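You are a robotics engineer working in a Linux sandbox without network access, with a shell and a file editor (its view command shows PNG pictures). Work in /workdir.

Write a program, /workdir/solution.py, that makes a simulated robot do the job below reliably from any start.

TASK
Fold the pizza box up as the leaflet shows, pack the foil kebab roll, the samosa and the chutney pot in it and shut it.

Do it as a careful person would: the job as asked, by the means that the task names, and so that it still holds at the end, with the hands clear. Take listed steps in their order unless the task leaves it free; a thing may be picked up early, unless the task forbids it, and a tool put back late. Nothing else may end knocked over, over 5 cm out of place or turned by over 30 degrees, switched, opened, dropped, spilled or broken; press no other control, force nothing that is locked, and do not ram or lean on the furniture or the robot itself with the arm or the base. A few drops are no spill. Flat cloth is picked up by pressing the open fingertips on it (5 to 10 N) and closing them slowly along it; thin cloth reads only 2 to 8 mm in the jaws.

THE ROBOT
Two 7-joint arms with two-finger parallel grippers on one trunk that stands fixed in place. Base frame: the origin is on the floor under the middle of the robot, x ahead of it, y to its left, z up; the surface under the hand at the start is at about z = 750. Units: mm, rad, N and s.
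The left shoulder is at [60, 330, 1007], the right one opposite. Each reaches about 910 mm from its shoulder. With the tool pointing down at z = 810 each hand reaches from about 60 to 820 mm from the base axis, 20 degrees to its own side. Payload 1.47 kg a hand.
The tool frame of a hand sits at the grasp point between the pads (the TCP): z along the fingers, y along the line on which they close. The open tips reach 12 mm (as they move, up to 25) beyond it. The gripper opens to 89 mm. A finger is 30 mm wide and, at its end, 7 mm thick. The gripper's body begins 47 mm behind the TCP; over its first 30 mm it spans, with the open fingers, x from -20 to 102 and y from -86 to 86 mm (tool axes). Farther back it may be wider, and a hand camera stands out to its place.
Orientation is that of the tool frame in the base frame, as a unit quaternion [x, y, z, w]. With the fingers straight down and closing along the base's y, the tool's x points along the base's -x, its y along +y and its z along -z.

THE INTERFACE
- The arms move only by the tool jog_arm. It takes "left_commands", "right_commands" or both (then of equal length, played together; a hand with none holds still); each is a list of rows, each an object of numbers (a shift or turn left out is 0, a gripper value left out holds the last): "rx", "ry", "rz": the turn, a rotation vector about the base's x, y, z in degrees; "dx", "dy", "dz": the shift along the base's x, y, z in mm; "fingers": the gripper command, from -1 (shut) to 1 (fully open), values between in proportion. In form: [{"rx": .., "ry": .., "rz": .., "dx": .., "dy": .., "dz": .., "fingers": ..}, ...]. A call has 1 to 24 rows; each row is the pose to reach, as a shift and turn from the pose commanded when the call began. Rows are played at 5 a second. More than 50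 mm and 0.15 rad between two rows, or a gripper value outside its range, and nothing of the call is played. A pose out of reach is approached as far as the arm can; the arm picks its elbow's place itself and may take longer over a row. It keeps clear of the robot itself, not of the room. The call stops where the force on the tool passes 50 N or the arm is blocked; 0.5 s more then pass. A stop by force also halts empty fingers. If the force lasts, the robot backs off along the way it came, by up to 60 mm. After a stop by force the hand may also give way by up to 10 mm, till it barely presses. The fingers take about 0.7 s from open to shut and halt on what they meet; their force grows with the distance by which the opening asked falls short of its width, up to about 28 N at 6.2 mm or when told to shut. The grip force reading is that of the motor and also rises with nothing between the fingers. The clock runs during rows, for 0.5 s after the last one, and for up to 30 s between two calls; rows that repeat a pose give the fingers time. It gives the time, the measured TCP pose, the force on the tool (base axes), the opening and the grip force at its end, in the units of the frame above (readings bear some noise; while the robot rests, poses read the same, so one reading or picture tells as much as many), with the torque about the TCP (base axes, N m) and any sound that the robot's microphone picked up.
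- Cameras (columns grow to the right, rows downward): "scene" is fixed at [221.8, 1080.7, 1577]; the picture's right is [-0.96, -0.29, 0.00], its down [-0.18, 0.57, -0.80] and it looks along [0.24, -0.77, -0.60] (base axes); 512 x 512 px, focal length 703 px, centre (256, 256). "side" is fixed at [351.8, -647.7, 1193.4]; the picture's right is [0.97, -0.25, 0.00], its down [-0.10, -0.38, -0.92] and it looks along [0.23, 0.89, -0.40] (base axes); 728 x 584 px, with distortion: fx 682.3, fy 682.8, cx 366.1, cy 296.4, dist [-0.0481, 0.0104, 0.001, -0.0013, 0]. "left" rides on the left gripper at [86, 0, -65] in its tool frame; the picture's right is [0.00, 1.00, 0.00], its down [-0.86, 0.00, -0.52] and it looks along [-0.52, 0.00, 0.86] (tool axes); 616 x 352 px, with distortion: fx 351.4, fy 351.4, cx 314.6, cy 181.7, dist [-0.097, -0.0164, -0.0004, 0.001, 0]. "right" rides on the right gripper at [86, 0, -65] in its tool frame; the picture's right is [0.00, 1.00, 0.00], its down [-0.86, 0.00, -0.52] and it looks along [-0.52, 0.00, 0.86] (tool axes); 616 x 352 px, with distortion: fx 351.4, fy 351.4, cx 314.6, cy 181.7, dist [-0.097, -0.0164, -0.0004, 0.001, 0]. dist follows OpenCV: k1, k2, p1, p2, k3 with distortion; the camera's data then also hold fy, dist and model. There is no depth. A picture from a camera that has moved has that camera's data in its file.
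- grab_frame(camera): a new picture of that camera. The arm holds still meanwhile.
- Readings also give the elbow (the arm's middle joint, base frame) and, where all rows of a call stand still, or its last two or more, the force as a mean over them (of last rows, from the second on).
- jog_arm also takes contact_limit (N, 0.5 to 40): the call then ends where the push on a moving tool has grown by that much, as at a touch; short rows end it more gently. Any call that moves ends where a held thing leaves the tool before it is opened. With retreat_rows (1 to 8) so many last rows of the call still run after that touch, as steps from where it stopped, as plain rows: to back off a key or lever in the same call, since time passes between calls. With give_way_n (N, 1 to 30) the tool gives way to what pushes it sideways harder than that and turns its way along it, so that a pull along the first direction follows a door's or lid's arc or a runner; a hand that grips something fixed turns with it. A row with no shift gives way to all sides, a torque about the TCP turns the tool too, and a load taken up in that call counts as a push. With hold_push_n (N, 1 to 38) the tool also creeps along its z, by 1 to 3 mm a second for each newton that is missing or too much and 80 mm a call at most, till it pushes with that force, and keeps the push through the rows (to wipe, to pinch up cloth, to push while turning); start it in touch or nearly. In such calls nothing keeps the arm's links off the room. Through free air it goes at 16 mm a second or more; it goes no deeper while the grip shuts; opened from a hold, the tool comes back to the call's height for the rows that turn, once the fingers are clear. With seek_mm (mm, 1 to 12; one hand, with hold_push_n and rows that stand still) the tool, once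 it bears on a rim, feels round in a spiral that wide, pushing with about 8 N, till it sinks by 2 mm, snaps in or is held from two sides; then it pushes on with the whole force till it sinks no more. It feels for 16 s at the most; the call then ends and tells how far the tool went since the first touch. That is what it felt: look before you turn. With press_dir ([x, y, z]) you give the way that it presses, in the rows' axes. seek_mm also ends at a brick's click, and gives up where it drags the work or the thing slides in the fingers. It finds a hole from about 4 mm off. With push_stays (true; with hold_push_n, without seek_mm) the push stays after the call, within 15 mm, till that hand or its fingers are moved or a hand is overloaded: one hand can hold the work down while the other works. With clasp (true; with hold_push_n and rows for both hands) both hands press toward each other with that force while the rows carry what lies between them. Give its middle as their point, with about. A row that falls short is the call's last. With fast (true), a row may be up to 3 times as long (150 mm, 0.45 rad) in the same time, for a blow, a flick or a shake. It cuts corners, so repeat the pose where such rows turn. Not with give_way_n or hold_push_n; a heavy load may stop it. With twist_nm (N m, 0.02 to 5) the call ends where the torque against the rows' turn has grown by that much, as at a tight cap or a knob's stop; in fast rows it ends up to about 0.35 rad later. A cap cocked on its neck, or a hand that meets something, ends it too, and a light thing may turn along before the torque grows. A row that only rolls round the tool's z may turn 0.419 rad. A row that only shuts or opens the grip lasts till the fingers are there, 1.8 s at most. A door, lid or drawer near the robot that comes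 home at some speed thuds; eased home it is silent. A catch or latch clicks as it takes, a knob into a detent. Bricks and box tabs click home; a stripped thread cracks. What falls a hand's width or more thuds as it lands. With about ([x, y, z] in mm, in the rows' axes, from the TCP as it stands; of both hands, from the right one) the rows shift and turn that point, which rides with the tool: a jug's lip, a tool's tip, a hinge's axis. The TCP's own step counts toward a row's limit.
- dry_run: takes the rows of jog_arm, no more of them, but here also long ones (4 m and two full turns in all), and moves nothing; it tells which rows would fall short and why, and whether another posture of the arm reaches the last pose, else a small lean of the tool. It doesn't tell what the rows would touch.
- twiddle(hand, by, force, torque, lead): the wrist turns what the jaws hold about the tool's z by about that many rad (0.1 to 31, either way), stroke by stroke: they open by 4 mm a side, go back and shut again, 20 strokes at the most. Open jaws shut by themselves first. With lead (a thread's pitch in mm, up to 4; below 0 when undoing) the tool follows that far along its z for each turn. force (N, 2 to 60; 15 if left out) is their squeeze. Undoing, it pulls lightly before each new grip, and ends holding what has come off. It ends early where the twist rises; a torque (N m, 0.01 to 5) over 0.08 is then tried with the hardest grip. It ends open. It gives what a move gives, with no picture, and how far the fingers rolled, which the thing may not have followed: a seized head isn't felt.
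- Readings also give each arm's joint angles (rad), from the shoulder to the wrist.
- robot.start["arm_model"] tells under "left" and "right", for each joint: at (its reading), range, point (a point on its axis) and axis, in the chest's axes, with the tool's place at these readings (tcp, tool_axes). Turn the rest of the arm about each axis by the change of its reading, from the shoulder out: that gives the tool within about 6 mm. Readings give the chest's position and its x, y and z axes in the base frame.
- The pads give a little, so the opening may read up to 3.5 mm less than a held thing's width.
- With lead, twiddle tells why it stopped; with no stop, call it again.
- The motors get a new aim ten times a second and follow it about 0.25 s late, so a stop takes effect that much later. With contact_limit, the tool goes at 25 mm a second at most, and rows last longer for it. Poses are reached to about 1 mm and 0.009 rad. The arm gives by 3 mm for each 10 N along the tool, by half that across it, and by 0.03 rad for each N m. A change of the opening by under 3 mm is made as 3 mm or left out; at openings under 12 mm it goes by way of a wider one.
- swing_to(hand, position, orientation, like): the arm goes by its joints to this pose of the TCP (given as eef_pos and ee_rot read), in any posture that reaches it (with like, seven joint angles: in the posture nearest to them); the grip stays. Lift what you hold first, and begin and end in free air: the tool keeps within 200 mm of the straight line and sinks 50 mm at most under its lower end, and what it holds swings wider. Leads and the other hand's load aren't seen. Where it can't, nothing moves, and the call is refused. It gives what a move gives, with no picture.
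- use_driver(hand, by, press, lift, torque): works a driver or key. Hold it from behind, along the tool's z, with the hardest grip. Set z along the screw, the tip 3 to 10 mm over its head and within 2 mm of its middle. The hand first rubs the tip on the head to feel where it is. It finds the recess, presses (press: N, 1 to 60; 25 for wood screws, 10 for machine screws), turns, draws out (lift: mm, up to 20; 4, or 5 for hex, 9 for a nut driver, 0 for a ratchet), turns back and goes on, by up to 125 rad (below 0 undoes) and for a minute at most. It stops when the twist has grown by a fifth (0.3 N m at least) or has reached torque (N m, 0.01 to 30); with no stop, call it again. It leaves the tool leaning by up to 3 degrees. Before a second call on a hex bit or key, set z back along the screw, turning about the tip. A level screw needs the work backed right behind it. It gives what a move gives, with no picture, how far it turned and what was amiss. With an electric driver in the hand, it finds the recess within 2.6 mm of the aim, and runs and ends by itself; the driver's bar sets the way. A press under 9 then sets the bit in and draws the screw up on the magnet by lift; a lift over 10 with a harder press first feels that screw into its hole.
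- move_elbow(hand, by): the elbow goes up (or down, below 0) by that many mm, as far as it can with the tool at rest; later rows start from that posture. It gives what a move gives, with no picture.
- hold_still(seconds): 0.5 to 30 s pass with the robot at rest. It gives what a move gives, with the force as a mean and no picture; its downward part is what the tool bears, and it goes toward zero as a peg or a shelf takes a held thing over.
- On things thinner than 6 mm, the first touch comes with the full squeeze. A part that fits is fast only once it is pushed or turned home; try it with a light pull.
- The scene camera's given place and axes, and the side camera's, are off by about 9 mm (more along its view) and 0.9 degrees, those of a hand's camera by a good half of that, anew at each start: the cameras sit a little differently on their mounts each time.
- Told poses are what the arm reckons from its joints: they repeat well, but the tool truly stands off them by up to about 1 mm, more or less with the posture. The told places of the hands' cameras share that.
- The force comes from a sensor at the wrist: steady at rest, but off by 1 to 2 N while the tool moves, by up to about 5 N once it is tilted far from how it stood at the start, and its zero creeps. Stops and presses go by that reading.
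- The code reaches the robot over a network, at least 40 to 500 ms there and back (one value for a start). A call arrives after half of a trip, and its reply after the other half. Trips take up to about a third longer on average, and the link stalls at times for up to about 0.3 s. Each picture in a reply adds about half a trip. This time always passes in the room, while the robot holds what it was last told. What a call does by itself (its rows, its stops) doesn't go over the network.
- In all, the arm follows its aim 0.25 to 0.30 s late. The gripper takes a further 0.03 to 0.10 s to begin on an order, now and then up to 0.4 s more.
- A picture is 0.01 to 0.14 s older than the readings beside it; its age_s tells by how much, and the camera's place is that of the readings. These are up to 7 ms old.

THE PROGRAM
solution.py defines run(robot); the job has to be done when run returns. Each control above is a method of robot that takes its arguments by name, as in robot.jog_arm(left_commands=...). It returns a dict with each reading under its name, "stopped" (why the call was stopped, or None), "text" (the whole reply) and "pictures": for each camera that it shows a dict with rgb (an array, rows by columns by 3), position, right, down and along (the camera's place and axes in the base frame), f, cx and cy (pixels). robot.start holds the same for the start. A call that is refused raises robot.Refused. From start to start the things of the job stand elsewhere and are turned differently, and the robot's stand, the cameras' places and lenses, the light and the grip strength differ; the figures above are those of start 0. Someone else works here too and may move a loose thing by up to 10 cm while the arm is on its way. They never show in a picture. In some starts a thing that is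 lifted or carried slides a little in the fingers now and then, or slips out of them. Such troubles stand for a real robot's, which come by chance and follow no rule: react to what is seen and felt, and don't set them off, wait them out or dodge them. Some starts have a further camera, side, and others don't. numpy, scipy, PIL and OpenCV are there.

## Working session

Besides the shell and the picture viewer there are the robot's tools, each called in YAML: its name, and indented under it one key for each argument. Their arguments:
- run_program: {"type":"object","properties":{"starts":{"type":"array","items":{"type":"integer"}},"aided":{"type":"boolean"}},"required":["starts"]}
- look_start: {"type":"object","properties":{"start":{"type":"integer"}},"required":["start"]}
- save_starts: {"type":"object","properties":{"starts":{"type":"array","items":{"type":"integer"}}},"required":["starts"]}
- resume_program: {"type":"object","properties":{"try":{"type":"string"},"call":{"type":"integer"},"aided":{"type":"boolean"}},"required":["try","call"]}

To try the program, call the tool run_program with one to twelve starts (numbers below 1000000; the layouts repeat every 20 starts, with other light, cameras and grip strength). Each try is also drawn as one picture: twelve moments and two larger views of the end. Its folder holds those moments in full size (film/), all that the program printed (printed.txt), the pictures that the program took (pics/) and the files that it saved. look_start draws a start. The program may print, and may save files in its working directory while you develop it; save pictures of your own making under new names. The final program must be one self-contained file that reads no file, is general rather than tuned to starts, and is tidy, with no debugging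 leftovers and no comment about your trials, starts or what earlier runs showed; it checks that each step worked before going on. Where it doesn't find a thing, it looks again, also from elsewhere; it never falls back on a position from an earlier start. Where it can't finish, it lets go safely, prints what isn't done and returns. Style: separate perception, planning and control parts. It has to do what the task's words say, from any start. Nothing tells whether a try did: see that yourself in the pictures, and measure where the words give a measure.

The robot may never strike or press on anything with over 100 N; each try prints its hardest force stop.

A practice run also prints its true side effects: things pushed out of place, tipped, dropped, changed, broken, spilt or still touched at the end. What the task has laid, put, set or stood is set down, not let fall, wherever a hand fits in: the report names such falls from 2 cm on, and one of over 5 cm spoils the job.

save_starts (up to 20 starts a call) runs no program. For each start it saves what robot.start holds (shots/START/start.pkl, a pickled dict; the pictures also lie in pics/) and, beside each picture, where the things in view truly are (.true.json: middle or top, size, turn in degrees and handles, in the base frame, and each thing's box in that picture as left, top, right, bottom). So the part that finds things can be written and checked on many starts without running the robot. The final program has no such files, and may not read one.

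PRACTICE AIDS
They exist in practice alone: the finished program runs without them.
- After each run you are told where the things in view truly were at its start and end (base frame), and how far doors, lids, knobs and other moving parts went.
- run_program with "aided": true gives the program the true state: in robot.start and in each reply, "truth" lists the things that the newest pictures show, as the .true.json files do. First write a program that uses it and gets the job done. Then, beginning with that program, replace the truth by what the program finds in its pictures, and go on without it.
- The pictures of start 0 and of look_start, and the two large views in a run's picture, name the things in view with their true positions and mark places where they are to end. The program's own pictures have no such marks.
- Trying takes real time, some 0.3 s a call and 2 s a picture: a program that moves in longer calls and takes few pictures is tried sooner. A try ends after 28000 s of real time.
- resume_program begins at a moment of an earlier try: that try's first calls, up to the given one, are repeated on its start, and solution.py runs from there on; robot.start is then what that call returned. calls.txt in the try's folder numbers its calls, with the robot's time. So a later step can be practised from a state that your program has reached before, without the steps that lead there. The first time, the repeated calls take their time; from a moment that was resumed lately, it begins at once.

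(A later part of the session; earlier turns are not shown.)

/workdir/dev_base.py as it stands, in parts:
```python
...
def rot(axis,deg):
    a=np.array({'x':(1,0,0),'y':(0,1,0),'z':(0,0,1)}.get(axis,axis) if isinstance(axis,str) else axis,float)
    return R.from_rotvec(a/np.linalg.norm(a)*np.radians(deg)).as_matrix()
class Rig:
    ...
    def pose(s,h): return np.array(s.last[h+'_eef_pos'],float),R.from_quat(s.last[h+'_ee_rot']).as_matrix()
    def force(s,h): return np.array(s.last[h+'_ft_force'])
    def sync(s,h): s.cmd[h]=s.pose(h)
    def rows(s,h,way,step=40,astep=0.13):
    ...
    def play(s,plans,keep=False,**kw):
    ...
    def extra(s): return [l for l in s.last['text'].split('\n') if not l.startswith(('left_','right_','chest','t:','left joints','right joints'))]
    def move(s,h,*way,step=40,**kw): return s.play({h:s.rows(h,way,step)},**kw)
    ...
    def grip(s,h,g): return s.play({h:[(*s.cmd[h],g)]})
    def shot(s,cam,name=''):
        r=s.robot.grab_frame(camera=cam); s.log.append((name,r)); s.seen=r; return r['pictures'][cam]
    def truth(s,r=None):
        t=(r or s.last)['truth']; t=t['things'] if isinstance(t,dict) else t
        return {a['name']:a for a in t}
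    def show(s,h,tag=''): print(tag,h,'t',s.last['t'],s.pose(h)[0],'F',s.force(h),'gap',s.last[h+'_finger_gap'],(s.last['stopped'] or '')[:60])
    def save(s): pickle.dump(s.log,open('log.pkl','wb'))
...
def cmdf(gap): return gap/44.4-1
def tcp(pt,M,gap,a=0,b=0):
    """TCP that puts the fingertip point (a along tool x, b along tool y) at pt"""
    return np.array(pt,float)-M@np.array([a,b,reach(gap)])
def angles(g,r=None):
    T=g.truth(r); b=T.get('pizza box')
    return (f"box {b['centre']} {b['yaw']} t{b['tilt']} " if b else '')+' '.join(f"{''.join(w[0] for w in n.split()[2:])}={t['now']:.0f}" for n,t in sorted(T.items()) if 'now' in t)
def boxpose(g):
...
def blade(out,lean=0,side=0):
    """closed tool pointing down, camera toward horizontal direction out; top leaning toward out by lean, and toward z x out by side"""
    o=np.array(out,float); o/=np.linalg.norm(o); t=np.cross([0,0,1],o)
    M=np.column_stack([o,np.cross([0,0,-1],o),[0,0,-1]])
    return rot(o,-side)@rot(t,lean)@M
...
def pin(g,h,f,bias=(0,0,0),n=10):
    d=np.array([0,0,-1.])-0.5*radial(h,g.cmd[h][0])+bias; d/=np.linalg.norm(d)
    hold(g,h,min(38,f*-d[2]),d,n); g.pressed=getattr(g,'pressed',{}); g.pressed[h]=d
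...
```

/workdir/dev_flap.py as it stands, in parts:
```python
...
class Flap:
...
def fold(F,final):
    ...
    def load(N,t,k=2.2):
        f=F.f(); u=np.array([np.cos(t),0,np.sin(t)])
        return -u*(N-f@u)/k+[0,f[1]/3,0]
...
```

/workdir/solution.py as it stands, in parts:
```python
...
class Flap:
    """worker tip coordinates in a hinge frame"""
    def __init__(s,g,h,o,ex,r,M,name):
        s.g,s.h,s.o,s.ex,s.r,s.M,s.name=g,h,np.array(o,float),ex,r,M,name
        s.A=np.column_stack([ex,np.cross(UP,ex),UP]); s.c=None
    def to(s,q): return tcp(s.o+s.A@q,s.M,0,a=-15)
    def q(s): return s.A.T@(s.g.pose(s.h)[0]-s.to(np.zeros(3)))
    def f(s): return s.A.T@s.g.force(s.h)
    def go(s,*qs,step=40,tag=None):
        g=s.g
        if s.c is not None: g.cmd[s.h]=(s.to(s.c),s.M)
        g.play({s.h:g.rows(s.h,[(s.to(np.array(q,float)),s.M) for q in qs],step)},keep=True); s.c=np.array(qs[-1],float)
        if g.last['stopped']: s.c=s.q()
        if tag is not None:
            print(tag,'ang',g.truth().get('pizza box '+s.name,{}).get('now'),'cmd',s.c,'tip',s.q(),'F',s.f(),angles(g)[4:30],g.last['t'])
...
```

resume_program:
  try: "019_start0"
  call: 35
  aided: true

```text
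start 0: the program ran to its end; ended at 145 s after 37 calls; force stops 0; side effects: pizza box is still touched; picture: runs/020_start0/film.png
truly, at the start (base frame, mm): pizza box middle [503.0, 51.0, 751.0], turned 15.0 degrees; foil kebab roll middle [725.0, 146.0, 764.0], turned -95.0 degrees; pizza box inside top [503.0, 52.0, 753.0], turned 15.0 degrees; samosa middle [682.0, 258.0, 764.0], turned 103.0 degrees; chutney pot middle [718.0, -86.0, 764.0], turned -30.0 degrees; toothpick holder middle [429.0, -161.0, 764.0], turned -46.0 degrees; holder cap middle [405.0, -184.0, 764.0], turned -49.0 degrees; pizza box left front ear middle [421.0, -98.0, 751.0], turned to -0.0 degrees (shut 90.0, open 0.0); pizza box inner wall middle [551.0, -126.0, 751.0], turned to -0.0 degrees (shut 90.0, open 0.0); pizza box wall top middle [543.0, -97.0, 751.0], turned to -0.0 degrees (shut 90.0, open 0.0); pizza box front wall middle [535.0, -68.0, 751.0], turned to -0.0 degrees (shut 90.0, open 0.0); curry plate middle [446.0, -317.0, 764.0], turned -50.0 degrees; peach saucer middle [595.0, -195.0, 761.0], turned -90.0 degrees; jug lid middle [632.0, -402.0, 970.0], turned 28.0 degrees; pizza box left side middle [389.0, 20.0, 751.0], turned to 0.0 degrees (shut 90.0, open 0.0); pizza box left lid wing middle [336.0, 259.0, 751.0], turned to 0.0 degrees (shut 90.0, open 0.0)
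truly, at the end (base frame, mm): pizza box middle [503.0, 52.0, 751.0], turned 15.0 degrees; foil kebab roll middle [725.0, 146.0, 764.0], turned -95.0 degrees; pizza box inside top [503.0, 53.0, 753.0], turned 15.0 degrees; samosa middle [682.0, 258.0, 764.0], turned 103.0 degrees; chutney pot middle [718.0, -86.0, 764.0], turned -30.0 degrees; pizza box left side middle [410.0, 27.0, 778.0], turned to 79.4 degrees (shut 90.0, open 0.0); pizza box right side middle [617.0, 82.0, 752.0], turned to 0.1 degrees (shut 90.0, open 0.0); pizza box back wall middle [471.0, 171.0, 751.0], turned to 0.1 degrees (shut 90.0, open 0.0); pizza box left front ear middle [436.0, -93.0, 777.0], turned to -10.1 degrees (shut 90.0, open 0.0); pizza box front wall middle [535.0, -68.0, 751.0], turned to 0.0 degrees (shut 90.0, open 0.0); pizza box left back ear middle [373.0, 143.0, 777.0], turned to -10.1 degrees (shut 90.0, open 0.0); pizza box wall top middle [543.0, -96.0, 752.0], turned to -0.0 degrees (shut 90.0, open 0.0); pizza box right back ear middle [585.0, 200.0, 752.0], turned to 0.1 degrees (shut 90.0, open 0.0); pizza box right front ear middle [649.0, -36.0, 752.0], turned to -0.0 degrees (shut 90.0, open 0.0); toothpick holder middle [429.0, -161.0, 764.0], turned -46.0 degrees; pizza box inner wall middle [550.0, -125.0, 752.0], turned to -0.0 degrees (shut 90.0, open 0.0)
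truly, parts that move: pizza box left front ear turns from 90 (shut) to 0 (open) degrees: -0 at the start, -22.7 to -0 on the way, -10.1 at the end; pizza box inner wall turns from 90 (shut) to 0 (open) degrees: -0 at the start, -0 to -0 on the way, -0 at the end; pizza box wall top turns from 90 (shut) to 0 (open) degrees: -0 at the start, -0 to -0 on the way, -0 at the end; pizza box front wall turns from 90 (shut) to 0 (open) degrees: -0 at the start, -0 to -0 on the way, 0 at the end; pizza box left side turns from 90 (shut) to 0 (open) degrees: 0 at the start, 0 to 145.7 on the way, 79.4 at the end; pizza box left lid wing turns from 90 (shut) to 0 (open) degrees: 0 at the start, 0 to 0 on the way, 0 at the end; pizza box right side turns from 90 (shut) to 0 (open) degrees: 0 at the start, 0 to 0.1 on the way, 0.1 at the end; pizza box back wall turns from 90 (shut) to 0 (open) degrees: -0 at the start, -0 to 0.1 on the way, 0.1 at the end
  76.7
un ang 67.6 cmd [30.   0.  40.5] tip [27.7  1.1 41.7] F [0.  0.1 0.2] [503.0, 51.0, 751.0] 15.0  78.0
un ang 67.6 cmd [36.   0.  40.5] tip [33.8  1.  42.1] F [-0.  -0.1  0.1] [503.0, 51.0, 751.0] 15.0  79.2
re ang 67.6 cmd [24.   0.  40.5] tip [21.8  0.5 42.4] F [ 0.3 -0.1  0.2] [503.0, 51.0, 751.0] 15.0  80.7
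re ang 73.0 cmd [18.   0.  40.5] tip [16.1  0.2 41.8] F [ 1.2 -0.   0.3] [503.0, 51.0, 751.0] 15.0  82.0
re ang 79.4 cmd [12.   0.  40.5] tip [10.3  0.4 42.1] F [1.1 0.2 0.4] [503.0, 51.0, 751.0] 15.0  83.2
re ang 86.4 cmd [ 6.   0.  40.5] tip [ 4.3  0.1 41.5] F [ 1.4 -0.7  0. ] [503.0, 51.0, 751.0] 15.0  84.6
re ang 93.6 cmd [ 0.   0.  40.5] tip [-1.8  0.5 41.8] F [ 2.2 -0.4 -0.1] [503.0, 51.0, 751.0] 15.0  85.9
re ang 101.1 cmd [-6.   0.  40.5] tip [-7.2  0.4 41.3] F [2.7 0.1 0.2] [503.0, 51.0, 751.0] 15.0  87.2
re ang 108.5 cmd [-12.    0.   40.5] tip [-12.4   0.3  41.4] F [ 3.1 -0.  -0.1] [503.0, 51.0, 751.0] 15.0  88.5
re ang 116.1 cmd [-18.    0.   40.5] tip [-18.9   0.   42.2] F [3.3 0.1 0.2] [503.0, 51.0, 751.0] 15.0  89.8
[3.3 0.  0.1]
[ 3.3 -0.1  0.4]
[ 3.5 -0.2  0. ]
un ang 110.1 cmd [-12.    0.   40.5] tip [-14.1   0.2  42.8] F [ 1.6 -0.7  1.4] [503.0, 51.0, 751.0] 15.0  123.6
un ang 93.7 cmd [ 0.   0.  40.5] tip [-1.6  0.3 42. ] F [ 1.6 -0.   0.6] [503.0, 51.0, 751.0] 15.0  125.1
un ang 80.1 cmd [12.   0.  40.5] tip [ 9.9  1.  42.1] F [0.7 0.  0. ] [503.0, 51.0, 751.0] 15.0  126.5
un ang 67.6 cmd [24.   0.  40.5] tip [21.9 -0.1 42.2] F [-0.1 -0.2  0. ] [503.0, 51.0, 751.0] 15.0  128.2
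un ang 67.6 cmd [36.   0.  40.5] tip [34.1  0.1 42.1] F [ 0.1 -0.1  0.4] [503.0, 51.0, 751.0] 15.0  129.7
re ang 136.1 cmd [-30.   0.  30.] tip [-31.    0.4  32.9] F [5.2 1.1 4. ] [503.0, 51.0, 751.0] 15.0  133.6
re ang 145.7 cmd [-38.   0.  22.] tip [-36.2   0.2  27.3] F [13.1  3.8 11.6] [503.0, 52.0, 751.0] 15.0  135.0
un ang 116.8 cmd [-18.   0.  40.] tip [-19.    0.2  41.7] F [ 1.7 -0.2  0. ] [503.0, 52.0, 751.0] 15.0  137.3
un ang 110.7 cmd [-12.    0.   40.5] tip [-14.1   0.4  42.2] F [0.8 0.3 1.1] [503.0, 52.0, 751.0] 15.0  138.6
un ang 93.6 cmd [ 0.   0.  40.5] tip [-1.7  0.7 41.9] F [ 1.2 -0.  -0.2] [503.0, 52.0, 751.0] 15.0  140.1
un ang 80.2 cmd [12.   0.  40.5] tip [10.1  0.9 41.9] F [ 0.   0.1 -0.1] [503.0, 52.0, 751.0] 15.0  141.5
un ang 79.4 cmd [24.   0.  40.5] tip [21.6 -0.2 42.1] F [0.  0.1 0.1] [503.0, 52.0, 751.0] 15.0  143.2
un ang 79.4 cmd [36.   0.  40.5] tip [34.   0.1 42.7] F [-0.1 -0.2 -0.1] [503.0, 52.0, 751.0] 15.0  144.7
```

```bash
cd /workdir
cat > plan20.py <<'EOF'
import json,glob,numpy as np,cv2
half=[(0,-207.5),(33,-207.5),(33,-210.5),(69,-210.5),(69,-207.5),(88,-207.5),(90,-156.5),(93,-150),(93,-96.5),(95,-96),(95,-152),(133,-152),(143,-132),(144.5,-93),(144.5,93),(143,132),(133,152),(95,152),(95,96),(93,96.5),(93,149),(88,150),(88,155),(110,165),(126,183),(133.5,205),(133.5,310),(88,327),(82,332),(70,378),(0,378)]
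out=np.array(half+[(-x,y) for x,y in half[::-1]],float)
def things(i):
    T={}
    for f in glob.glob(f'shots/{i}/pics/*.true.json'):
        for t in json.load(open(f))['things']: T[t['name']]=t
    return T
if __name__=='__main__':
  ims=[]
  for i in range(20):
    T=things(i); b=T['pizza box']; c=np.array(b['centre'][:2]); a=np.radians(b['yaw'])
    ref=T.get('peach saucer'); sh=np.array(ref['centre'][:2])-[595,-195] if ref else None
    if sh is None:
        ref=T['toothpick holder']; sh=np.array(ref['centre'][:2])-[429,-161]
    s=.4; im=np.full((260,400,3),255,np.uint8)
    P=lambda p:np.int32(np.round(np.stack([(620-(np.array(p)[...,1]-sh[1]))*s,(880-(np.array(p)[...,0]-sh[0]))*s],-1)))
    Rm=np.array([[np.cos(a),-np.sin(a)],[np.sin(a),np.cos(a)]])
    cv2.fillPoly(im,[P(out@Rm.T+c)],(120,170,200))
    cv2.line(im,P(np.array([350,-500])+sh),P(np.array([350,700])+sh),(0,0,0))
    for n,t in T.items():
        if 'size' in t and 'centre' in t and not n.startswith('pizza'):
            w,l,_=t['size']
            if t['tilt']>45: w=t['size'][2]
            box=cv2.boxPoints((tuple(t['centre'][:2]),(w,l),t['yaw']))
            col=(0,0,255) if n in('samosa','chutney pot','foil kebab roll') else (100,100,100)
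            if abs(w-l)<1 : cv2.circle(im,P(t['centre'][:2]),int(w/2*s),col)
            else: cv2.polylines(im,[P(box)],True,col)
    cv2.putText(im,f"{i} sh{sh} c{c} y{b['yaw']}",(2,12),0,.4,(0,0,0)); cv2.rectangle(im,(0,0),(399,259),(0,0,0)); ims.append(im)
    print(i,sh,c-sh,b['yaw'],[(n[:3],(np.array(T[n]['centre'][:2])-sh).tolist()) for n in('foil kebab roll','samosa','chutney pot') if n in T], sorted(n for n in T if not n.startswith('pizza')) if i<3 else '')
  cv2.imwrite('v/a.png',np.vstack([np.hstack(ims[k:k+4]) for k in range(0,20,4)]))
EOF
python3 plan20.py
```

```text
0 [0. 0.] [503.  51.] 15.0 [('foi', [725.0, 146.0]), ('sam', [682.0, 258.0]), ('chu', [718.0, -86.0])] ['chutney pot', 'curry plate', 'foil kebab roll', 'holder cap', 'jug lid', 'peach saucer', 'samosa', 'toothpick holder']
1 [-100.  -50.] [476.  97.] 10.0 [('foi', [710.0, 45.0]), ('sam', [650.0, 353.0]), ('chu', [726.0, -61.0])] ['chutney pot', 'foil kebab roll', 'peach saucer', 'samosa', 'tumbler']
2 [   0. -100.] [496.  79.] 1.0 [('foi', [710.0, 67.0]), ('sam', [684.0, 310.0]), ('chu', [730.0, -38.0])] ['chutney pot', 'foil kebab roll', 'holder cap', 'samosa', 'toothpick holder']
3 [-50. -50.] [517. 197.] 5.0 [('foi', [729.0, 73.0]), ('sam', [731.0, 229.0]), ('chu', [649.0, -40.0])] 
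4 [ -50. -100.] [527. 123.] 11.0 [('foi', [743.0, 151.0]), ('sam', [730.0, 264.0]), ('chu', [715.0, -67.0])] 
5 [ 50. -50.] [532. 204.] 32.0 [('foi', [751.0, 57.0]), ('sam', [738.0, 196.0]), ('chu', [615.0, -72.0])] 
6 [  0. -50.] [527.  82.] 14.0 [('foi', [728.0, 62.0]), ('sam', [704.0, 276.0]), ('chu', [712.0, -95.0])] 
7 [   0. -150.] [552.  86.] 18.0 [('foi', [738.0, 121.0]), ('sam', [740.0, 225.0]), ('chu', [747.0, -20.0])] 
8 [   0. -100.] [491.  92.] -5.0 [('foi', [718.0, 153.0]), ('sam', [730.0, 282.0]), ('chu', [715.0, -94.0])] 
9 [  50. -150.] [503. 190.] 32.0 [('foi', [720.0, 169.0]), ('sam', [722.0, 283.0]), ('chu', [711.0, -25.0])] 
10 [ 50. -50.] [480. 134.] 1.0 [('foi', [737.0, 138.0]), ('sam', [703.0, 294.0]), ('chu', [727.0, -34.0])] 
11 [-100.    0.] [519. 198.] 11.0 [('foi', [736.0, 44.0]), ('sam', [735.0, 177.0]), ('chu', [696.0, -63.0])] 
12 [   0. -100.] [559. 116.] 20.0 [('foi', [753.0, 115.0]), ('sam', [733.0, 262.0]), ('chu', [727.0, -78.0])] 
13 [   0. -100.] [527. 147.] 20.0 [('foi', [748.0, 91.0]), ('sam', [692.0, 352.0]), ('chu', [742.0, -24.0])] 
14 [ -50. -200.] [489.  66.] 19.0 [('foi', [728.0, 143.0]), ('sam', [685.0, 332.0]), ('chu', [721.0, -93.0])] 
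15 [  0. -50.] [506. 139.] 8.0 [('foi', [718.0, 64.0]), ('sam', [740.0, 217.0]), ('chu', [685.0, -70.0])] 
16 [ -50. -100.] [527.  64.] 24.0 [('foi', [734.0, 97.0]), ('sam', [689.0, 343.0]), ('chu', [745.0, -26.0])] 
17 [ -50. -100.] [531. 161.] 13.0 [('foi', [718.0, 146.0]), ('sam', [713.0, 288.0]), ('chu', [696.0, -77.0])] 
18 [  50. -150.] [532.  66.] 23.0 [('foi', [731.0, 34.0]), ('sam', [707.0, 228.0]), ('chu', [738.0, -82.0])] 
19 [-50. -50.] [515.  93.] 25.0 [('foi', [737.0, 144.0]), ('sam', [665.0, 328.0]), ('chu', [739.0, -71.0])] 
```

View /workdir/v/a.png

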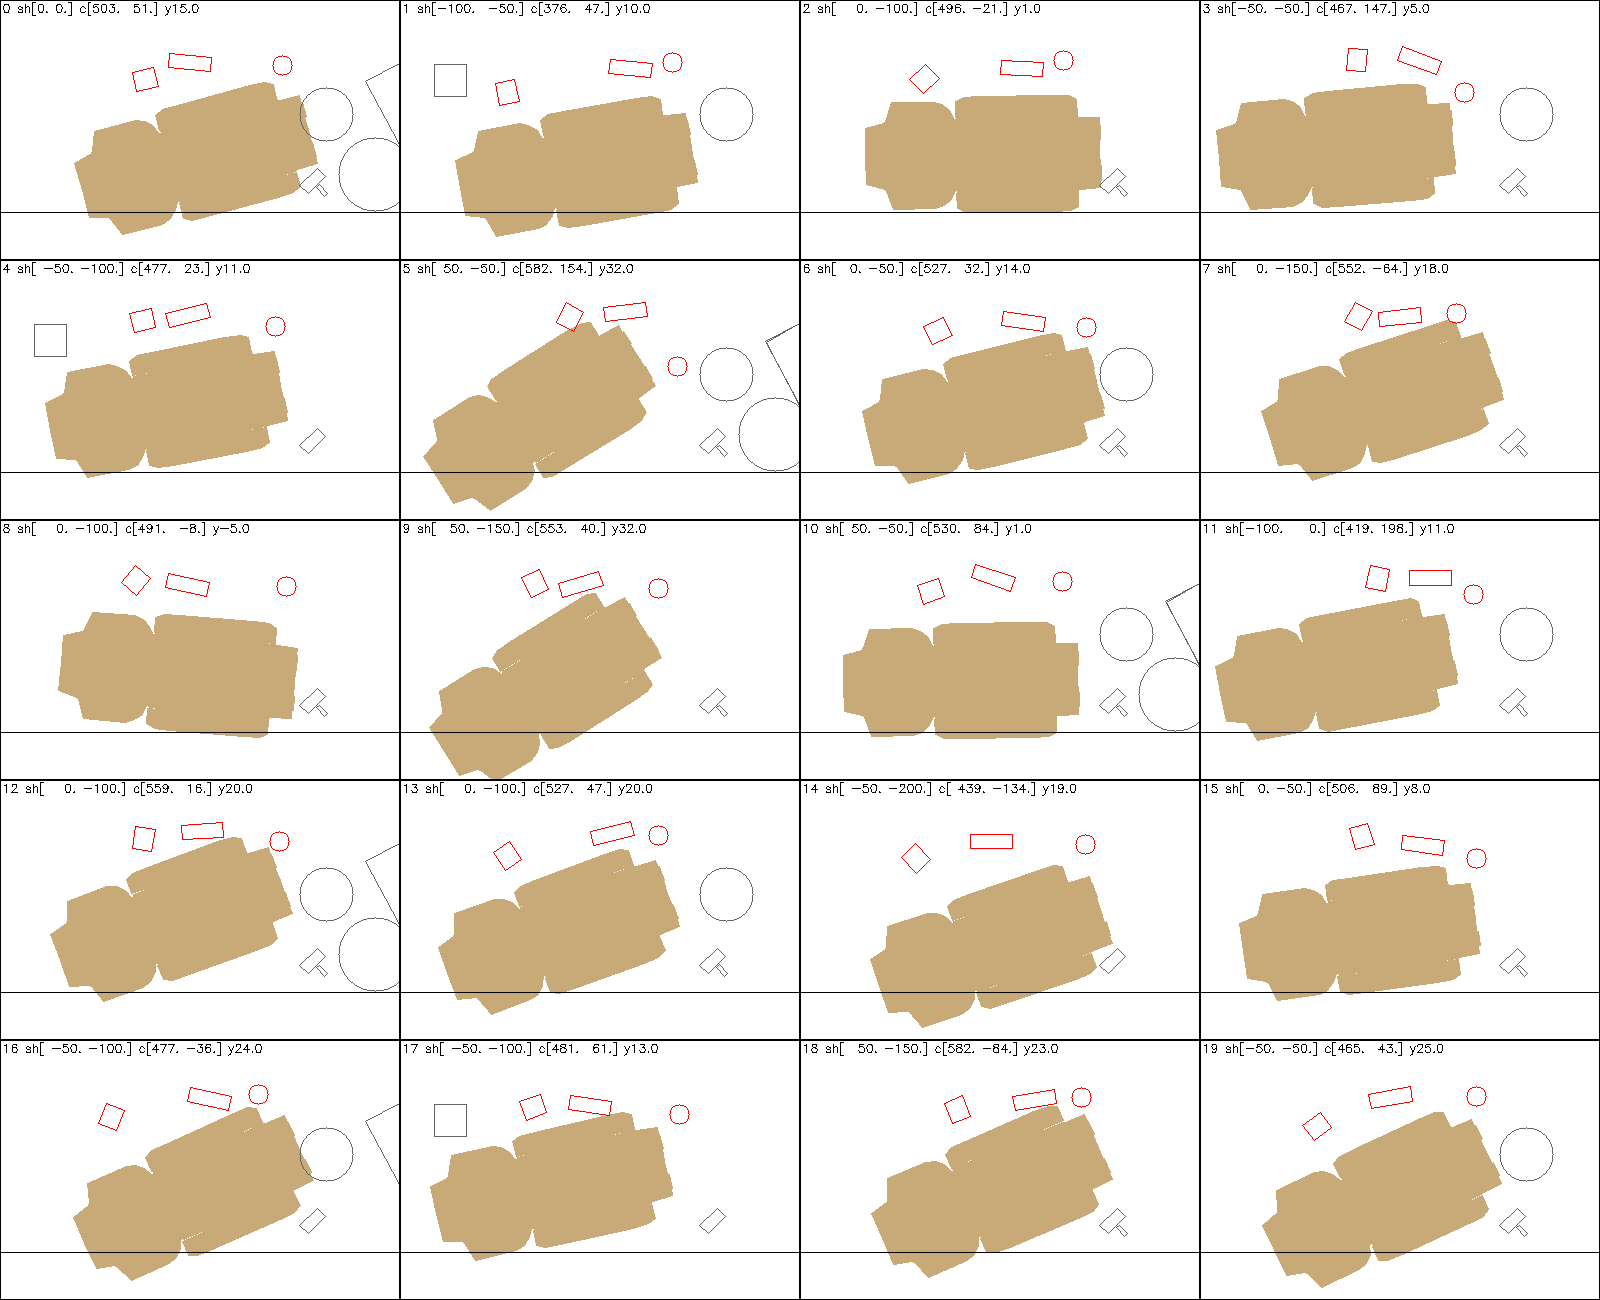

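```bash
cd /workdir && ls runs/020_start0/film runs/019_start0/pics
```

```text
runs/019_start0/pics:
016_scene.json
016_scene.png
051_right.json
051_right.png

runs/020_start0/film:
00_18s.png
01_32s.png
02_43s.png
03_49s.png
04_61s.png
05_69s.png
06_79s.png
07_90s.png
08_112s.png
09_122s.png
10_137s.png
11_145s.png
```

View /workdir/runs/020_start0/film.png

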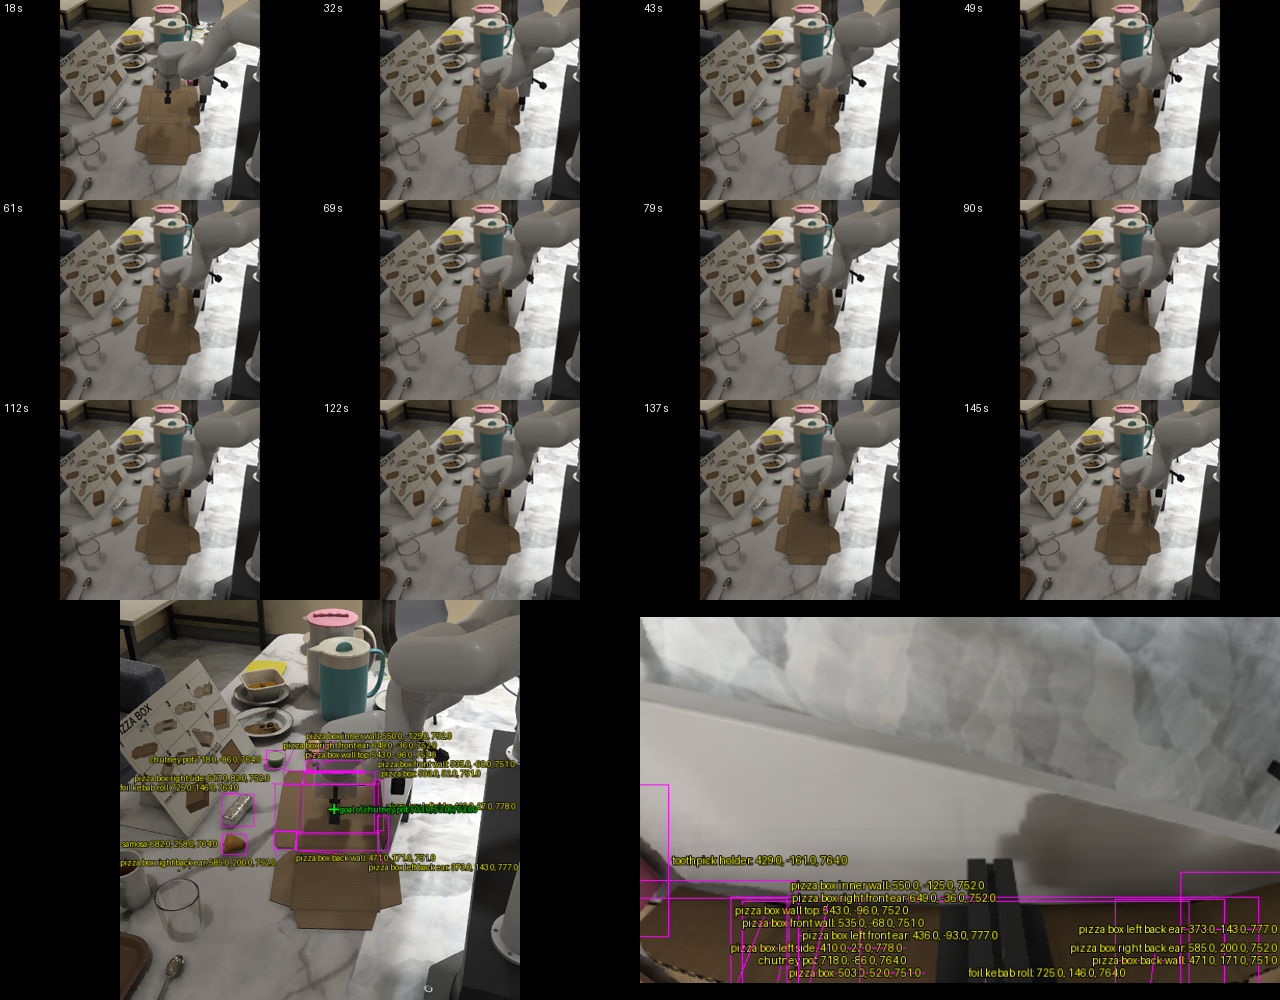

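```bash
cd /workdir
cat > dev_flap.py <<'EOF'
UP=np.array([0,0,1.])
def heading(h,M):
    a=np.degrees(np.arctan2(M[1,0]-M[0,1]*-1,M[0,0]-M[1,1])) if False else np.degrees(np.arctan2(M[1,0]+M[0,1],M[0,0]-M[1,1]))
    lo=135 if h=='left' else -135
    return (a-lo)%360+lo
def transit(g,h,p,M,z=None,grip=None):
    p0,M0=g.cmd[h]; p=np.array(p,float); z=max(p0[2],p[2],z or 870)
    a,b=heading(h,M0),heading(h,M); T0=rot('z',-a)@M0; T1=rot('z',-b)@M
    rv=R.from_matrix(T1@T0.T).as_rotvec(); u=np.r_[p0[:2],z]; v=np.r_[p[:2],z]
    n=int(max(1,np.ceil(abs(b-a)/7+np.linalg.norm(rv)/.3),np.ceil(np.linalg.norm(u-v)/45)))
    way=[(u,M0)]+[(u+(v-u)*k,rot('z',a+(b-a)*k)@R.from_rotvec(rv*k).as_matrix()@T0,grip) for k in np.arange(1,n+1)/n]+[(p,M)]
    g.play({h:g.rows(h,way,48,.148)})
class Flap:
    """worker tip coordinates in a hinge frame"""
    def __init__(s,g,h,o,ex,r,M,name,a=-15,b=0,gap=0):
        s.g,s.h,s.o,s.ex,s.r,s.M,s.name,s.a,s.b,s.gap=g,h,np.array(o,float),ex,r,M,name,a,b,gap
        s.A=np.column_stack([ex,np.cross(UP,ex),UP]); s.c=None
    def to(s,q): return tcp(s.o+s.A@q,s.M,s.gap,a=s.a,b=s.b)
    def q(s): return s.A.T@(s.g.pose(s.h)[0]-s.to(np.zeros(3)))
    def f(s): return s.A.T@s.g.force(s.h)
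    def rep(s,tag):
        g=s.g; T=g.truth(); names=s.name if isinstance(s.name,list) else [s.name]
        print(tag,'ang',[T.get('pizza box '+n,{}).get('now') for n in names],'cmd',s.c,'tip',s.q(),'F',s.f(),angles(g)[4:30],g.last['t'])
    def go(s,*qs,step=40,tag=None):
        g=s.g
        if s.c is not None: g.cmd[s.h]=(s.to(s.c),s.M)
        g.play({s.h:g.rows(s.h,[(s.to(np.array(q,float)),s.M) for q in qs],step)},keep=True); s.c=np.array(qs[-1],float)
        if g.last['stopped']: s.c=s.q()
        if tag is not None: s.rep(tag)
        if 'reach' in g.last['text'] or 'short' in g.last['text']: print(g.extra())
def fold(F,final,v=True):
    r=F.r; T=lambda t: t if v else None
    F.go((r+6,0,5)); F.go((r+6,0,-1),step=2,tag=T('touch'))
    z0=F.q()[2] if F.f()[2]>0.8 else 0.3
    F.go((r+6,0,z0),(r-3,0,z0),step=4,tag=T('in'))
    def load(N,t,k=2.2):
        f=F.f(); u=np.array([np.cos(t),0,np.sin(t)])
        return -u*(N-f@u)/k+[0,f[1]/3,0]
    for i in range(4):
        if F.f()[0]>13: break
        F.go(F.c+load(17,0)*[1,1,0]+[0,0,max(0,F.f()[2]-1)/3],step=3,tag=T('load'))
    x0=F.q()[0]-r; arc=lambda t:np.array([x0+r*np.cos(t),0,z0+r*np.sin(t)])
    ang=lambda: np.arcsin(np.clip((F.q()[2]-z0)/r,0,1))
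    for a in (9,18,26,32):
        t=ang(); F.go(F.c+arc(np.radians(a))-arc(t)+load(17,t)+[0,0,max(0,F.f()[2])/3*(t<.03)],step=3.5,tag=T(a))
    t=ang(); F.go(F.c+arc(t-np.radians(14))-arc(t)+load(4,t),step=5,tag=T('back'))
    z=F.q()[2]
    F.go((x0+r+5,0,z),(x0+r+5,0,z0+1.5),(x0+r-4,0,z0+1.5),step=6,tag='seat')
    t0=np.radians(14); h0=r*np.sin(t0)-1.5
    for a in (30,45,60):
        t=np.radians(a); F.go((x0+r*np.cos(t)+1.5*np.sin(t)-4,0,z0+r*np.sin(t)-h0),step=5,tag=T(a))
    rr=r-10
    pt=lambda a:(x0+(rr*np.cos(np.radians(a))+1.5*np.sin(np.radians(a)))-2*np.sin(np.radians(a)),0,z0+1.5+rr*np.sin(np.radians(a))-1.5*np.cos(np.radians(a))+2*np.cos(np.radians(a)))
    F.go(*[pt(a) for a in np.arange(90,final+.1,(final-90)/np.ceil((final-90)/12))],step=9,tag=final)
    F.go(*[pt(a) for a in np.arange(final,85,-12)],(x0+22,0,rr),step=9,tag='   free')
    F.go((x0+22,0,r+15))
    return x0,z0
def holder(g,h,c,B,xy,f=32,bias=(0,0,0),lean=25,z=3):
    M=B@blade((0,1 if h=='left' else -1,0),lean)
    p=tcp(c+B@[xy[0],xy[1],z],M,0,a=15)
    transit(g,h,p+[0,0,25],M,grip=-1); g.move(h,(p+[0,0,2],M),step=12); pin(g,h,f,bias); g.show(h,'pin')
def unpin(g,h):
    d=g.pressed[h]
    g.play({h:g.rows(h,[(g.cmd[h][0]-d*20,None)],7)},keep=True); g.sync(h)
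    if np.linalg.norm(g.force(h))>3: g.move(h,(g.cmd[h][0]-d*10,None)); g.sync(h)
def park(g,h):
    s=1 if h=='left' else -1; M=g.cmd[h][1]
    transit(g,h,(400,s*330,950),M)
def carry(g,h,c,B,c1,yaw1,via=None):
    M=B@blade((0,-1 if h=='left' else 1,0))
    p=lambda c,B,x,z:tcp(c+B@[x,0,z],M if B is None else B@blade((0,-1 if h=='left' else 1,0)),3)
    transit(g,h,p(c,B,-96,75),M,grip=cmdf(50)); g.move(h,(p(c,B,-96,20),M))
    g.move(h,(p(c,B,-91.5,20),M,-1)); g.grip(h,-1); g.show(h,'grip')
    B1=rot('z',yaw1); M1=B1@blade((0,-1 if h=='left' else 1,0))
    g.move(h,*([(p(via,B,-91.5,20),M)] if via is not None else []),(p(c1,B1,-91.5,20),M1),step=15); g.show(h,'moved'); print(angles(g))
    g.grip(h,cmdf(50)); g.move(h,(g.cmd[h][0]+[0,0,60],None)); print(angles(g))
def look(g):
    g.shot('scene'); g.last=g.robot.hold_still(seconds=.5); print(angles(g)); return boxpose(g)
EOF
cat > exp.py <<'EOF'
def run(robot):
    g=Rig(robot)
    g.play({'left':[(*g.cmd['left'],-1)],'right':[(*g.cmd['right'],-1)]})
    park(g,'right')
    c,B=look(g)
    for sg,name in ((-1,'left'),(1,'right')):
        ex=B[:,0]*sg
        holder(g,'right',c,B,(-10*sg,-5),bias=0.15*ex)
        F=Flap(g,'left',c+B@[sg*91.5,5,0],ex,53,B@blade((sg,0,0)),name+' side')
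        transit(g,'left',F.to([59,0,20]),F.M); print(g.last['left_joint angles'])
        fold(F,138)
        if sg>0: break
        unpin(g,'right'); park(g,'right')
        c,B=look(g)
        carry(g,'left',c,B,np.array([455,150,750.]),0,via=c+[-20,70,0])
        transit(g,'left',(450,380,900),B@blade((1,0,0)),grip=-1)
        c,B=look(g)
    c,B=look(g)
    g.save()
EOF
cat dev_base.py dev_flap.py exp.py > solution.py
```

```text
(no output)
```

run_program:
  starts: [0]
  aided: true

```text
start 0: the program ran to its end; ended at 145 s after 71 calls; force stops 0; side effects: pizza box is still touched; picture: runs/021_start0/film.png
truly, at the start (base frame, mm): pizza box middle [503.0, 51.0, 751.0], turned 15.0 degrees; foil kebab roll middle [725.0, 146.0, 764.0], turned -95.0 degrees; pizza box inside top [503.0, 52.0, 753.0], turned 15.0 degrees; samosa middle [682.0, 258.0, 764.0], turned 103.0 degrees; chutney pot middle [718.0, -86.0, 764.0], turned -30.0 degrees; toothpick holder middle [429.0, -161.0, 764.0], turned -46.0 degrees; holder cap middle [405.0, -184.0, 764.0], turned -49.0 degrees; pizza box left front ear middle [421.0, -98.0, 751.0], turned to -0.0 degrees (shut 90.0, open 0.0); pizza box inner wall middle [551.0, -126.0, 751.0], turned to -0.0 degrees (shut 90.0, open 0.0); pizza box wall top middle [543.0, -97.0, 751.0], turned to -0.0 degrees (shut 90.0, open 0.0); pizza box front wall middle [535.0, -68.0, 751.0], turned to -0.0 degrees (shut 90.0, open 0.0); curry plate middle [446.0, -317.0, 764.0], turned -50.0 degrees; peach saucer middle [595.0, -195.0, 761.0], turned -90.0 degrees; jug lid middle [632.0, -402.0, 970.0], turned 28.0 degrees; pizza box left side middle [389.0, 20.0, 751.0], turned to 0.0 degrees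 (shut 90.0, open 0.0); pizza box left lid wing middle [336.0, 259.0, 751.0], turned to 0.0 degrees (shut 90.0, open 0.0)
truly, at the end (base frame, mm): pizza box middle [502.0, 50.0, 751.0], turned 15.0 degrees; foil kebab roll middle [725.0, 146.0, 764.0], turned -95.0 degrees; pizza box inside top [502.0, 52.0, 753.0], turned 15.0 degrees; samosa middle [682.0, 258.0, 764.0], turned 103.0 degrees; chutney pot middle [718.0, -86.0, 764.0], turned -30.0 degrees; pizza box right side middle [600.0, 76.0, 776.0], turned to 69.7 degrees (shut 90.0, open 0.0); pizza box left side middle [388.0, 19.0, 752.0], turned to 0.1 degrees (shut 90.0, open 0.0); pizza box front wall middle [534.0, -69.0, 751.0], turned to 0.0 degrees (shut 90.0, open 0.0); pizza box back wall middle [470.0, 169.0, 751.0], turned to 0.1 degrees (shut 90.0, open 0.0); pizza box right back ear middle [568.0, 195.0, 776.0], turned to -1.2 degrees (shut 90.0, open 0.0); pizza box right front ear middle [632.0, -42.0, 776.0], turned to -1.2 degrees (shut 90.0, open 0.0); pizza box wall top middle [542.0, -98.0, 752.0], turned to -0.0 degrees (shut 90.0, open 0.0); pizza box left front ear middle [420.0, -99.0, 752.0], turned to 0.0 degrees (shut 90.0, open 0.0); pizza box left back ear middle [357.0, 138.0, 752.0], turned to 0.0 degrees (shut 90.0, open 0.0); pizza box inner wall middle [550.0, -126.0, 752.0], turned to -0.0 degrees (shut 90.0, open 0.0); toothpick holder middle [429.0, -161.0, 764.0], turned -46.0 degrees
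truly, parts that move: pizza box left front ear turns from 90 (shut) to 0 (open) degrees: -0 at the start, -0 to -0 on the way, 0 at the end; pizza box inner wall turns from 90 (shut) to 0 (open) degrees: -0 at the start, -0 to -0 on the way, -0 at the end; pizza box wall top turns from 90 (shut) to 0 (open) degrees: -0 at the start, -0 to -0 on the way, -0 at the end; pizza box front wall turns from 90 (shut) to 0 (open) degrees: -0 at the start, -0 to -0 on the way, 0 at the end; pizza box left side turns from 90 (shut) to 0 (open) degrees: 0 at the start, 0 to 0.1 on the way, 0.1 at the end; pizza box left lid wing turns from 90 (shut) to 0 (open) degrees: 0 at the start, 0 to 0 on the way, -0 at the end; pizza box right front ear turns from 90 (shut) to 0 (open) degrees: -0 at the start, -1.2 to -0 on the way, -1.2 at the end; pizza box right side turns from 90 (shut) to 0 (open) degrees: 0 at the start, 0 to 134.8 on the way, 69.7 at the end
 [-71.6   0.   30.2] tip [-149.1  -14.1  322.4] F [0.  0.1 0. ] [502.0, 50.0, 751.0] 15.0  70.3
   free ang [0.0] cmd [-17.4   0.   43. ] tip [-94.5 -13.3 335.3] F [-0.2  0.1  0. ] [502.0, 50.0, 751.0] 15.0  72.9
box [502.0, 50.0, 751.0] 15.0 t0 fw=0 iw=-0 lfe=-0 wt=-0
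SHORT left [409.3  25.2 849.2] [ 480.5   58.3 1140.8] []
grip left t 91.0 [413.9  26.4 794. ] F [ 0.  -0.1  0.2] gap 0.0 
moved left t 93.8 [363.6 150.2 794.5] F [-0.2  0.1 -0.2] gap 0.0 
box [502.0, 50.0, 751.0] 15.0 t0 bw=0 lbe=0 llw=-0 ls=0 l=-0 rbe=0 rlw=0
box [502.0, 50.0, 751.0] 15.0 t0 bw=0 lbe=0 llw=-0 ls=0 l=-0 rbe=0
box [502.0, 50.0, 751.0] 15.0 t0 bw=0 llw=-0 l=-0 lf=0 rlw=0
pin right t 111.2 [491.7  43.5 781. ] F [-6.9 -0.3 34.8] gap 0.0 
[0.614, 0.819, -0.342, 1.395, 0.298, 0.976, 0.466]
touch ang [0.0] cmd [59.  0. -1.] tip [59.9  0.   0.6] F [ 0.9 -0.4  2.3] [503.0, 50.0, 751.0] 15.0  118.6
in ang [1.8] cmd [50.   0.   0.6] tip [52.9  0.4  2.1] F [ 5.1 -1.5  0.2] [503.0, 50.0, 751.0] 15.0  120.3
load ang [3.1] cmd [44.6 -0.5  0.6] tip [52.5  1.1  3.6] F [11.9 -2.5 -0.6] [503.0, 50.0, 751.0] 15.0  121.5
load ang [4.6] cmd [42.3 -1.3  0.6] tip [52.4  1.   5.1] F [15.4 -1.4 -0.1] [503.0, 50.0, 751.0] 15.0  122.6
9 ang [8.5] cmd [41.  -1.8  4.3] tip [51.7  1.1  8.6] F [16.9 -1.8 -0.8] [502.0, 50.0, 751.0] 15.0  123.8
18 ang [17.7] cmd [38.8 -2.4 12.7] tip [49.7  0.8 17.2] F [17.1 -0.8 -0.2] [502.0, 50.0, 751.0] 15.0  125.3
26 ang [26.4] cmd [35.8 -2.7 19.2] tip [47.   0.9 24.2] F [16.  -0.5  1.8] [502.0, 50.0, 751.0] 15.0  126.8
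32 ang [33.3] cmd [32.5 -2.8 23.3] tip [44.1  1.  30. ] F [14.9  0.5  3.6] [502.0, 50.0, 751.0] 15.0  128.0
back ang [19.4] cmd [42.3 -2.7 14.4] tip [49.7  0.7 18.3] F [10.4  1.   2.3] [502.0, 50.0, 751.0] 15.0  129.5
seat ang [15.6] cmd [48.4  0.   2.1] tip [51.3  0.   3.6] F [ 4.3 -1.5  0.1] [502.0, 50.0, 751.0] 15.0  131.9
30 ang [30.7] cmd [42.   0.  15.8] tip [46.   0.1 16.5] F [ 6.3 -2.4 -1.2] [502.0, 50.0, 751.0] 15.0  133.6
45 ang [46.2] cmd [33.9  0.  26.8] tip [37.5  0.  27.9] F [ 5.  -1.5 -1.2] [502.0, 50.0, 751.0] 15.0  135.1
60 ang [61.7] cmd [23.2  0.  35.2] tip [26.1  0.1 36.6] F [ 5.3 -1.4  0.7] [502.0, 50.0, 751.0] 15.0  136.6
138 ang [134.8] cmd [-32.9   0.   30.5] tip [-29.4   0.4  33.3] F [4.6 0.  2.3] [502.0, 50.0, 751.0] 15.0  138.9
   free ang [69.8] cmd [21.4  0.  43. ] tip [21.4  0.1 42.4] F [ 0.  -0.2  0.1] [502.0, 50.0, 751.0] 15.0  141.3
box [502.0, 50.0, 751.0] 15.0 t0 bw=0 fw=0 iw=-0 lbe=0 lfe=0 ls=0 rbe=-1 rfe=-1 rs=70 wt=-0
```

```bash
cd /workdir && cat runs/021_start0/printed.txt
```

```text
box [503.0, 51.0, 751.0] 15.0 t0 iw=-0 lfe=-0 llw=0 wt=-0
pin right t 21.1 [511.2  51.  781. ] F [ 8.   7.2 25.7] gap 0.0 
SHORT left [341.8  13.  794.1] [ 344.5   27.5 1091.4] ['left hand out of reach, approached as far as the arm can: row 7 (row 7: the arm would meet the other arm; short by 14.0 mm and 0.017 rad)']
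[1.133, -0.223, -0.278, 1.911, -0.061, 1.442, -2.03]
['left hand out of reach, approached as far as the arm can: row 1 (row 1: the arm would meet the other arm; short by 29.0 mm and 0.0 rad)']
touch ang [0.0] cmd [59.  0. -1.] tip [ 52.3 -12.8 306.7] F [0. 0. 0.] [503.0, 51.0, 751.0] 15.0  26.4
['left hand out of reach, approached as far as the arm can: row 2 (row 2: the arm would meet the other arm; short by 4.0 mm and 0.0 rad)']
in ang [0.0] cmd [50.   0.   0.3] tip [ 45.2 -12.8 308.2] F [0.  0.1 0.1] [503.0, 50.0, 751.0] 15.0  28.8
load ang [0.0] cmd [42.3  0.   0.3] tip [ 36.5 -12.9 308.3] F [ 0.2 -0.1  0. ] [503.0, 50.0, 751.0] 15.0  30.3
load ang [0.0] cmd [34.6  0.   0.3] tip [ 29.4 -12.1 308.5] F [ 0.2  0.1 -0.1] [503.0, 50.0, 751.0] 15.0  31.7
load ang [0.0] cmd [27.   0.1  0.3] tip [ 21.8 -12.6 307.7] F [-0.   0.2 -0.1] [503.0, 50.0, 751.0] 15.0  33.2
load ang [0.0] cmd [19.3  0.1  0.3] tip [ 13.6 -12.6 308.6] F [0.  0.1 0. ] [503.0, 50.0, 751.0] 15.0  34.7
9 ang [0.0] cmd [ 71.6   0.2 -52.1] tip [ 41.1 -12.6 281.1] F [0.  0.  0.1] [503.0, 50.0, 751.0] 15.0  38.1
['left hand out of reach, approached as far as the arm can: row 13 (row 13: the arm would meet the other arm; short by 6.0 mm and 0.0 rad)']
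18 ang [0.0] cmd [122.    0.2 -96.4] tip [ 40.9 -12.5 281.2] F [-0.2  0.1 -0.1] [503.0, 50.0, 751.0] 15.0  39.2
['left hand out of reach, approached as far as the arm can: row 1 (row 1: the arm would meet the other arm; short by 3.0 mm and 0.0 rad)']
26 ang [0.0] cmd [ 169.7    0.2 -134. ] tip [ 40.9 -12.5 281.2] F [0. 0. 0.] [503.0, 50.0, 751.0] 15.0  40.3
['left hand out of reach, approached as far as the arm can: row 1 (row 1: the arm would meet the other arm; short by 3.0 mm and 0.0 rad)']
32 ang [0.0] cmd [ 214.6    0.2 -166.6] tip [ 40.9 -12.5 281.2] F [-0.1  0.1  0.1] [503.0, 50.0, 751.0] 15.0  41.3
['left hand out of reach, approached as far as the arm can: row 1 (row 1: the arm would meet the other arm; short by 3.0 mm and 0.0 rad)']
back ang [0.0] cmd [ 227.4    0.2 -170. ] tip [ 40.9 -12.5 281.2] F [-0.1  0.1  0. ] [503.0, 50.0, 751.0] 15.0  42.4
['left hand out of reach, approached as far as the arm can: row 1 (row 1: the arm would meet the other arm; short by 4.0 mm and 0.0 rad)']
seat ang [0.0] cmd [9.6 0.  1.8] tip [-68.2 -13.2 293.8] F [-0.   0.2  0. ] [503.0, 50.0, 751.0] 15.0  63.4
30 ang [0.0] cmd [ 3.3  0.  15.5] tip [-73.8 -14.1 307.3] F [0.1 0.2 0. ] [503.0, 50.0, 751.0] 15.0  65.0
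45 ang [0.0] cmd [-4.8  0.  26.5] tip [-82.6 -14.3 318.5] F [0.  0.1 0. ] [503.0, 50.0, 751.0] 15.0  66.5
60 ang [0.0] cmd [-15.6   0.   34.9] tip [-92.9 -13.9 326.7] F [ 0.1 -0.1 -0.1] [503.0, 50.0, 751.0] 15.0  68.0
138 ang [0.0] cmd [-71.6   0.   30.2] tip [-149.1  -14.1  322.4] F [0.  0.1 0. ] [502.0, 50.0, 751.0] 15.0  70.3
   free ang [0.0] cmd [-17.4   0.   43. ] tip [-94.5 -13.3 335.3] F [-0.2  0.1  0. ] [502.0, 50.0, 751.0] 15.0  72.9
box [502.0, 50.0, 751.0] 15.0 t0 fw=0 iw=-0 lfe=-0 wt=-0
SHORT left [409.3  25.2 849.2] [ 480.5   58.3 1140.8] []
grip left t 91.0 [413.9  26.4 794. ] F [ 0.  -0.1  0.2] gap 0.0 
moved left t 93.8 [363.6 150.2 794.5] F [-0.2  0.1 -0.2] gap 0.0 
box [502.0, 50.0, 751.0] 15.0 t0 bw=0 lbe=0 llw=-0 ls=0 l=-0 rbe=0 rlw=0
box [502.0, 50.0, 751.0] 15.0 t0 bw=0 lbe=0 llw=-0 ls=0 l=-0 rbe=0
box [502.0, 50.0, 751.0] 15.0 t0 bw=0 llw=-0 l=-0 lf=0 rlw=0
pin right t 111.2 [491.7  43.5 781. ] F [-6.9 -0.3 34.8] gap 0.0 
[0.614, 0.819, -0.342, 1.395, 0.298, 0.976, 0.466]
touch ang [0.0] cmd [59.  0. -1.] tip [59.9  0.   0.6] F [ 0.9 -0.4  2.3] [503.0, 50.0, 751.0] 15.0  118.6
in ang [1.8] cmd [50.   0.   0.6] tip [52.9  0.4  2.1] F [ 5.1 -1.5  0.2] [503.0, 50.0, 751.0] 15.0  120.3
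load ang [3.1] cmd [44.6 -0.5  0.6] tip [52.5  1.1  3.6] F [11.9 -2.5 -0.6] [503.0, 50.0, 751.0] 15.0  121.5
load ang [4.6] cmd [42.3 -1.3  0.6] tip [52.4  1.   5.1] F [15.4 -1.4 -0.1] [503.0, 50.0, 751.0] 15.0  122.6
9 ang [8.5] cmd [41.  -1.8  4.3] tip [51.7  1.1  8.6] F [16.9 -1.8 -0.8] [502.0, 50.0, 751.0] 15.0  123.8
18 ang [17.7] cmd [38.8 -2.4 12.7] tip [49.7  0.8 17.2] F [17.1 -0.8 -0.2] [502.0, 50.0, 751.0] 15.0  125.3
26 ang [26.4] cmd [35.8 -2.7 19.2] tip [47.   0.9 24.2] F [16.  -0.5  1.8] [502.0, 50.0, 751.0] 15.0  126.8
32 ang [33.3] cmd [32.5 -2.8 23.3] tip [44.1  1.  30. ] F [14.9  0.5  3.6] [502.0, 50.0, 751.0] 15.0  128.0
back ang [19.4] cmd [42.3 -2.7 14.4] tip [49.7  0.7 18.3] F [10.4  1.   2.3] [502.0, 50.0, 751.0] 15.0  129.5
seat ang [15.6] cmd [48.4  0.   2.1] tip [51.3  0.   3.6] F [ 4.3 -1.5  0.1] [502.0, 50.0, 751.0] 15.0  131.9
30 ang [30.7] cmd [42.   0.  15.8] tip [46.   0.1 16.5] F [ 6.3 -2.4 -1.2] [502.0, 50.0, 751.0] 15.0  133.6
45 ang [46.2] cmd [33.9  0.  26.8] tip [37.5  0.  27.9] F [ 5.  -1.5 -1.2] [502.0, 50.0, 751.0] 15.0  135.1
60 ang [61.7] cmd [23.2  0.  35.2] tip [26.1  0.1 36.6] F [ 5.3 -1.4  0.7] [502.0, 50.0, 751.0] 15.0  136.6
138 ang [134.8] cmd [-32.9   0.   30.5] tip [-29.4   0.4  33.3] F [4.6 0.  2.3] [502.0, 50.0, 751.0] 15.0  138.9
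   free ang [69.8] cmd [21.4  0.  43. ] tip [21.4  0.1 42.4] F [ 0.  -0.2  0.1] [502.0, 50.0, 751.0] 15.0  141.3
box [502.0, 50.0, 751.0] 15.0 t0 bw=0 fw=0 iw=-0 lbe=0 lfe=0 ls=0 rbe=-1 rfe=-1 rs=70 wt=-0
```

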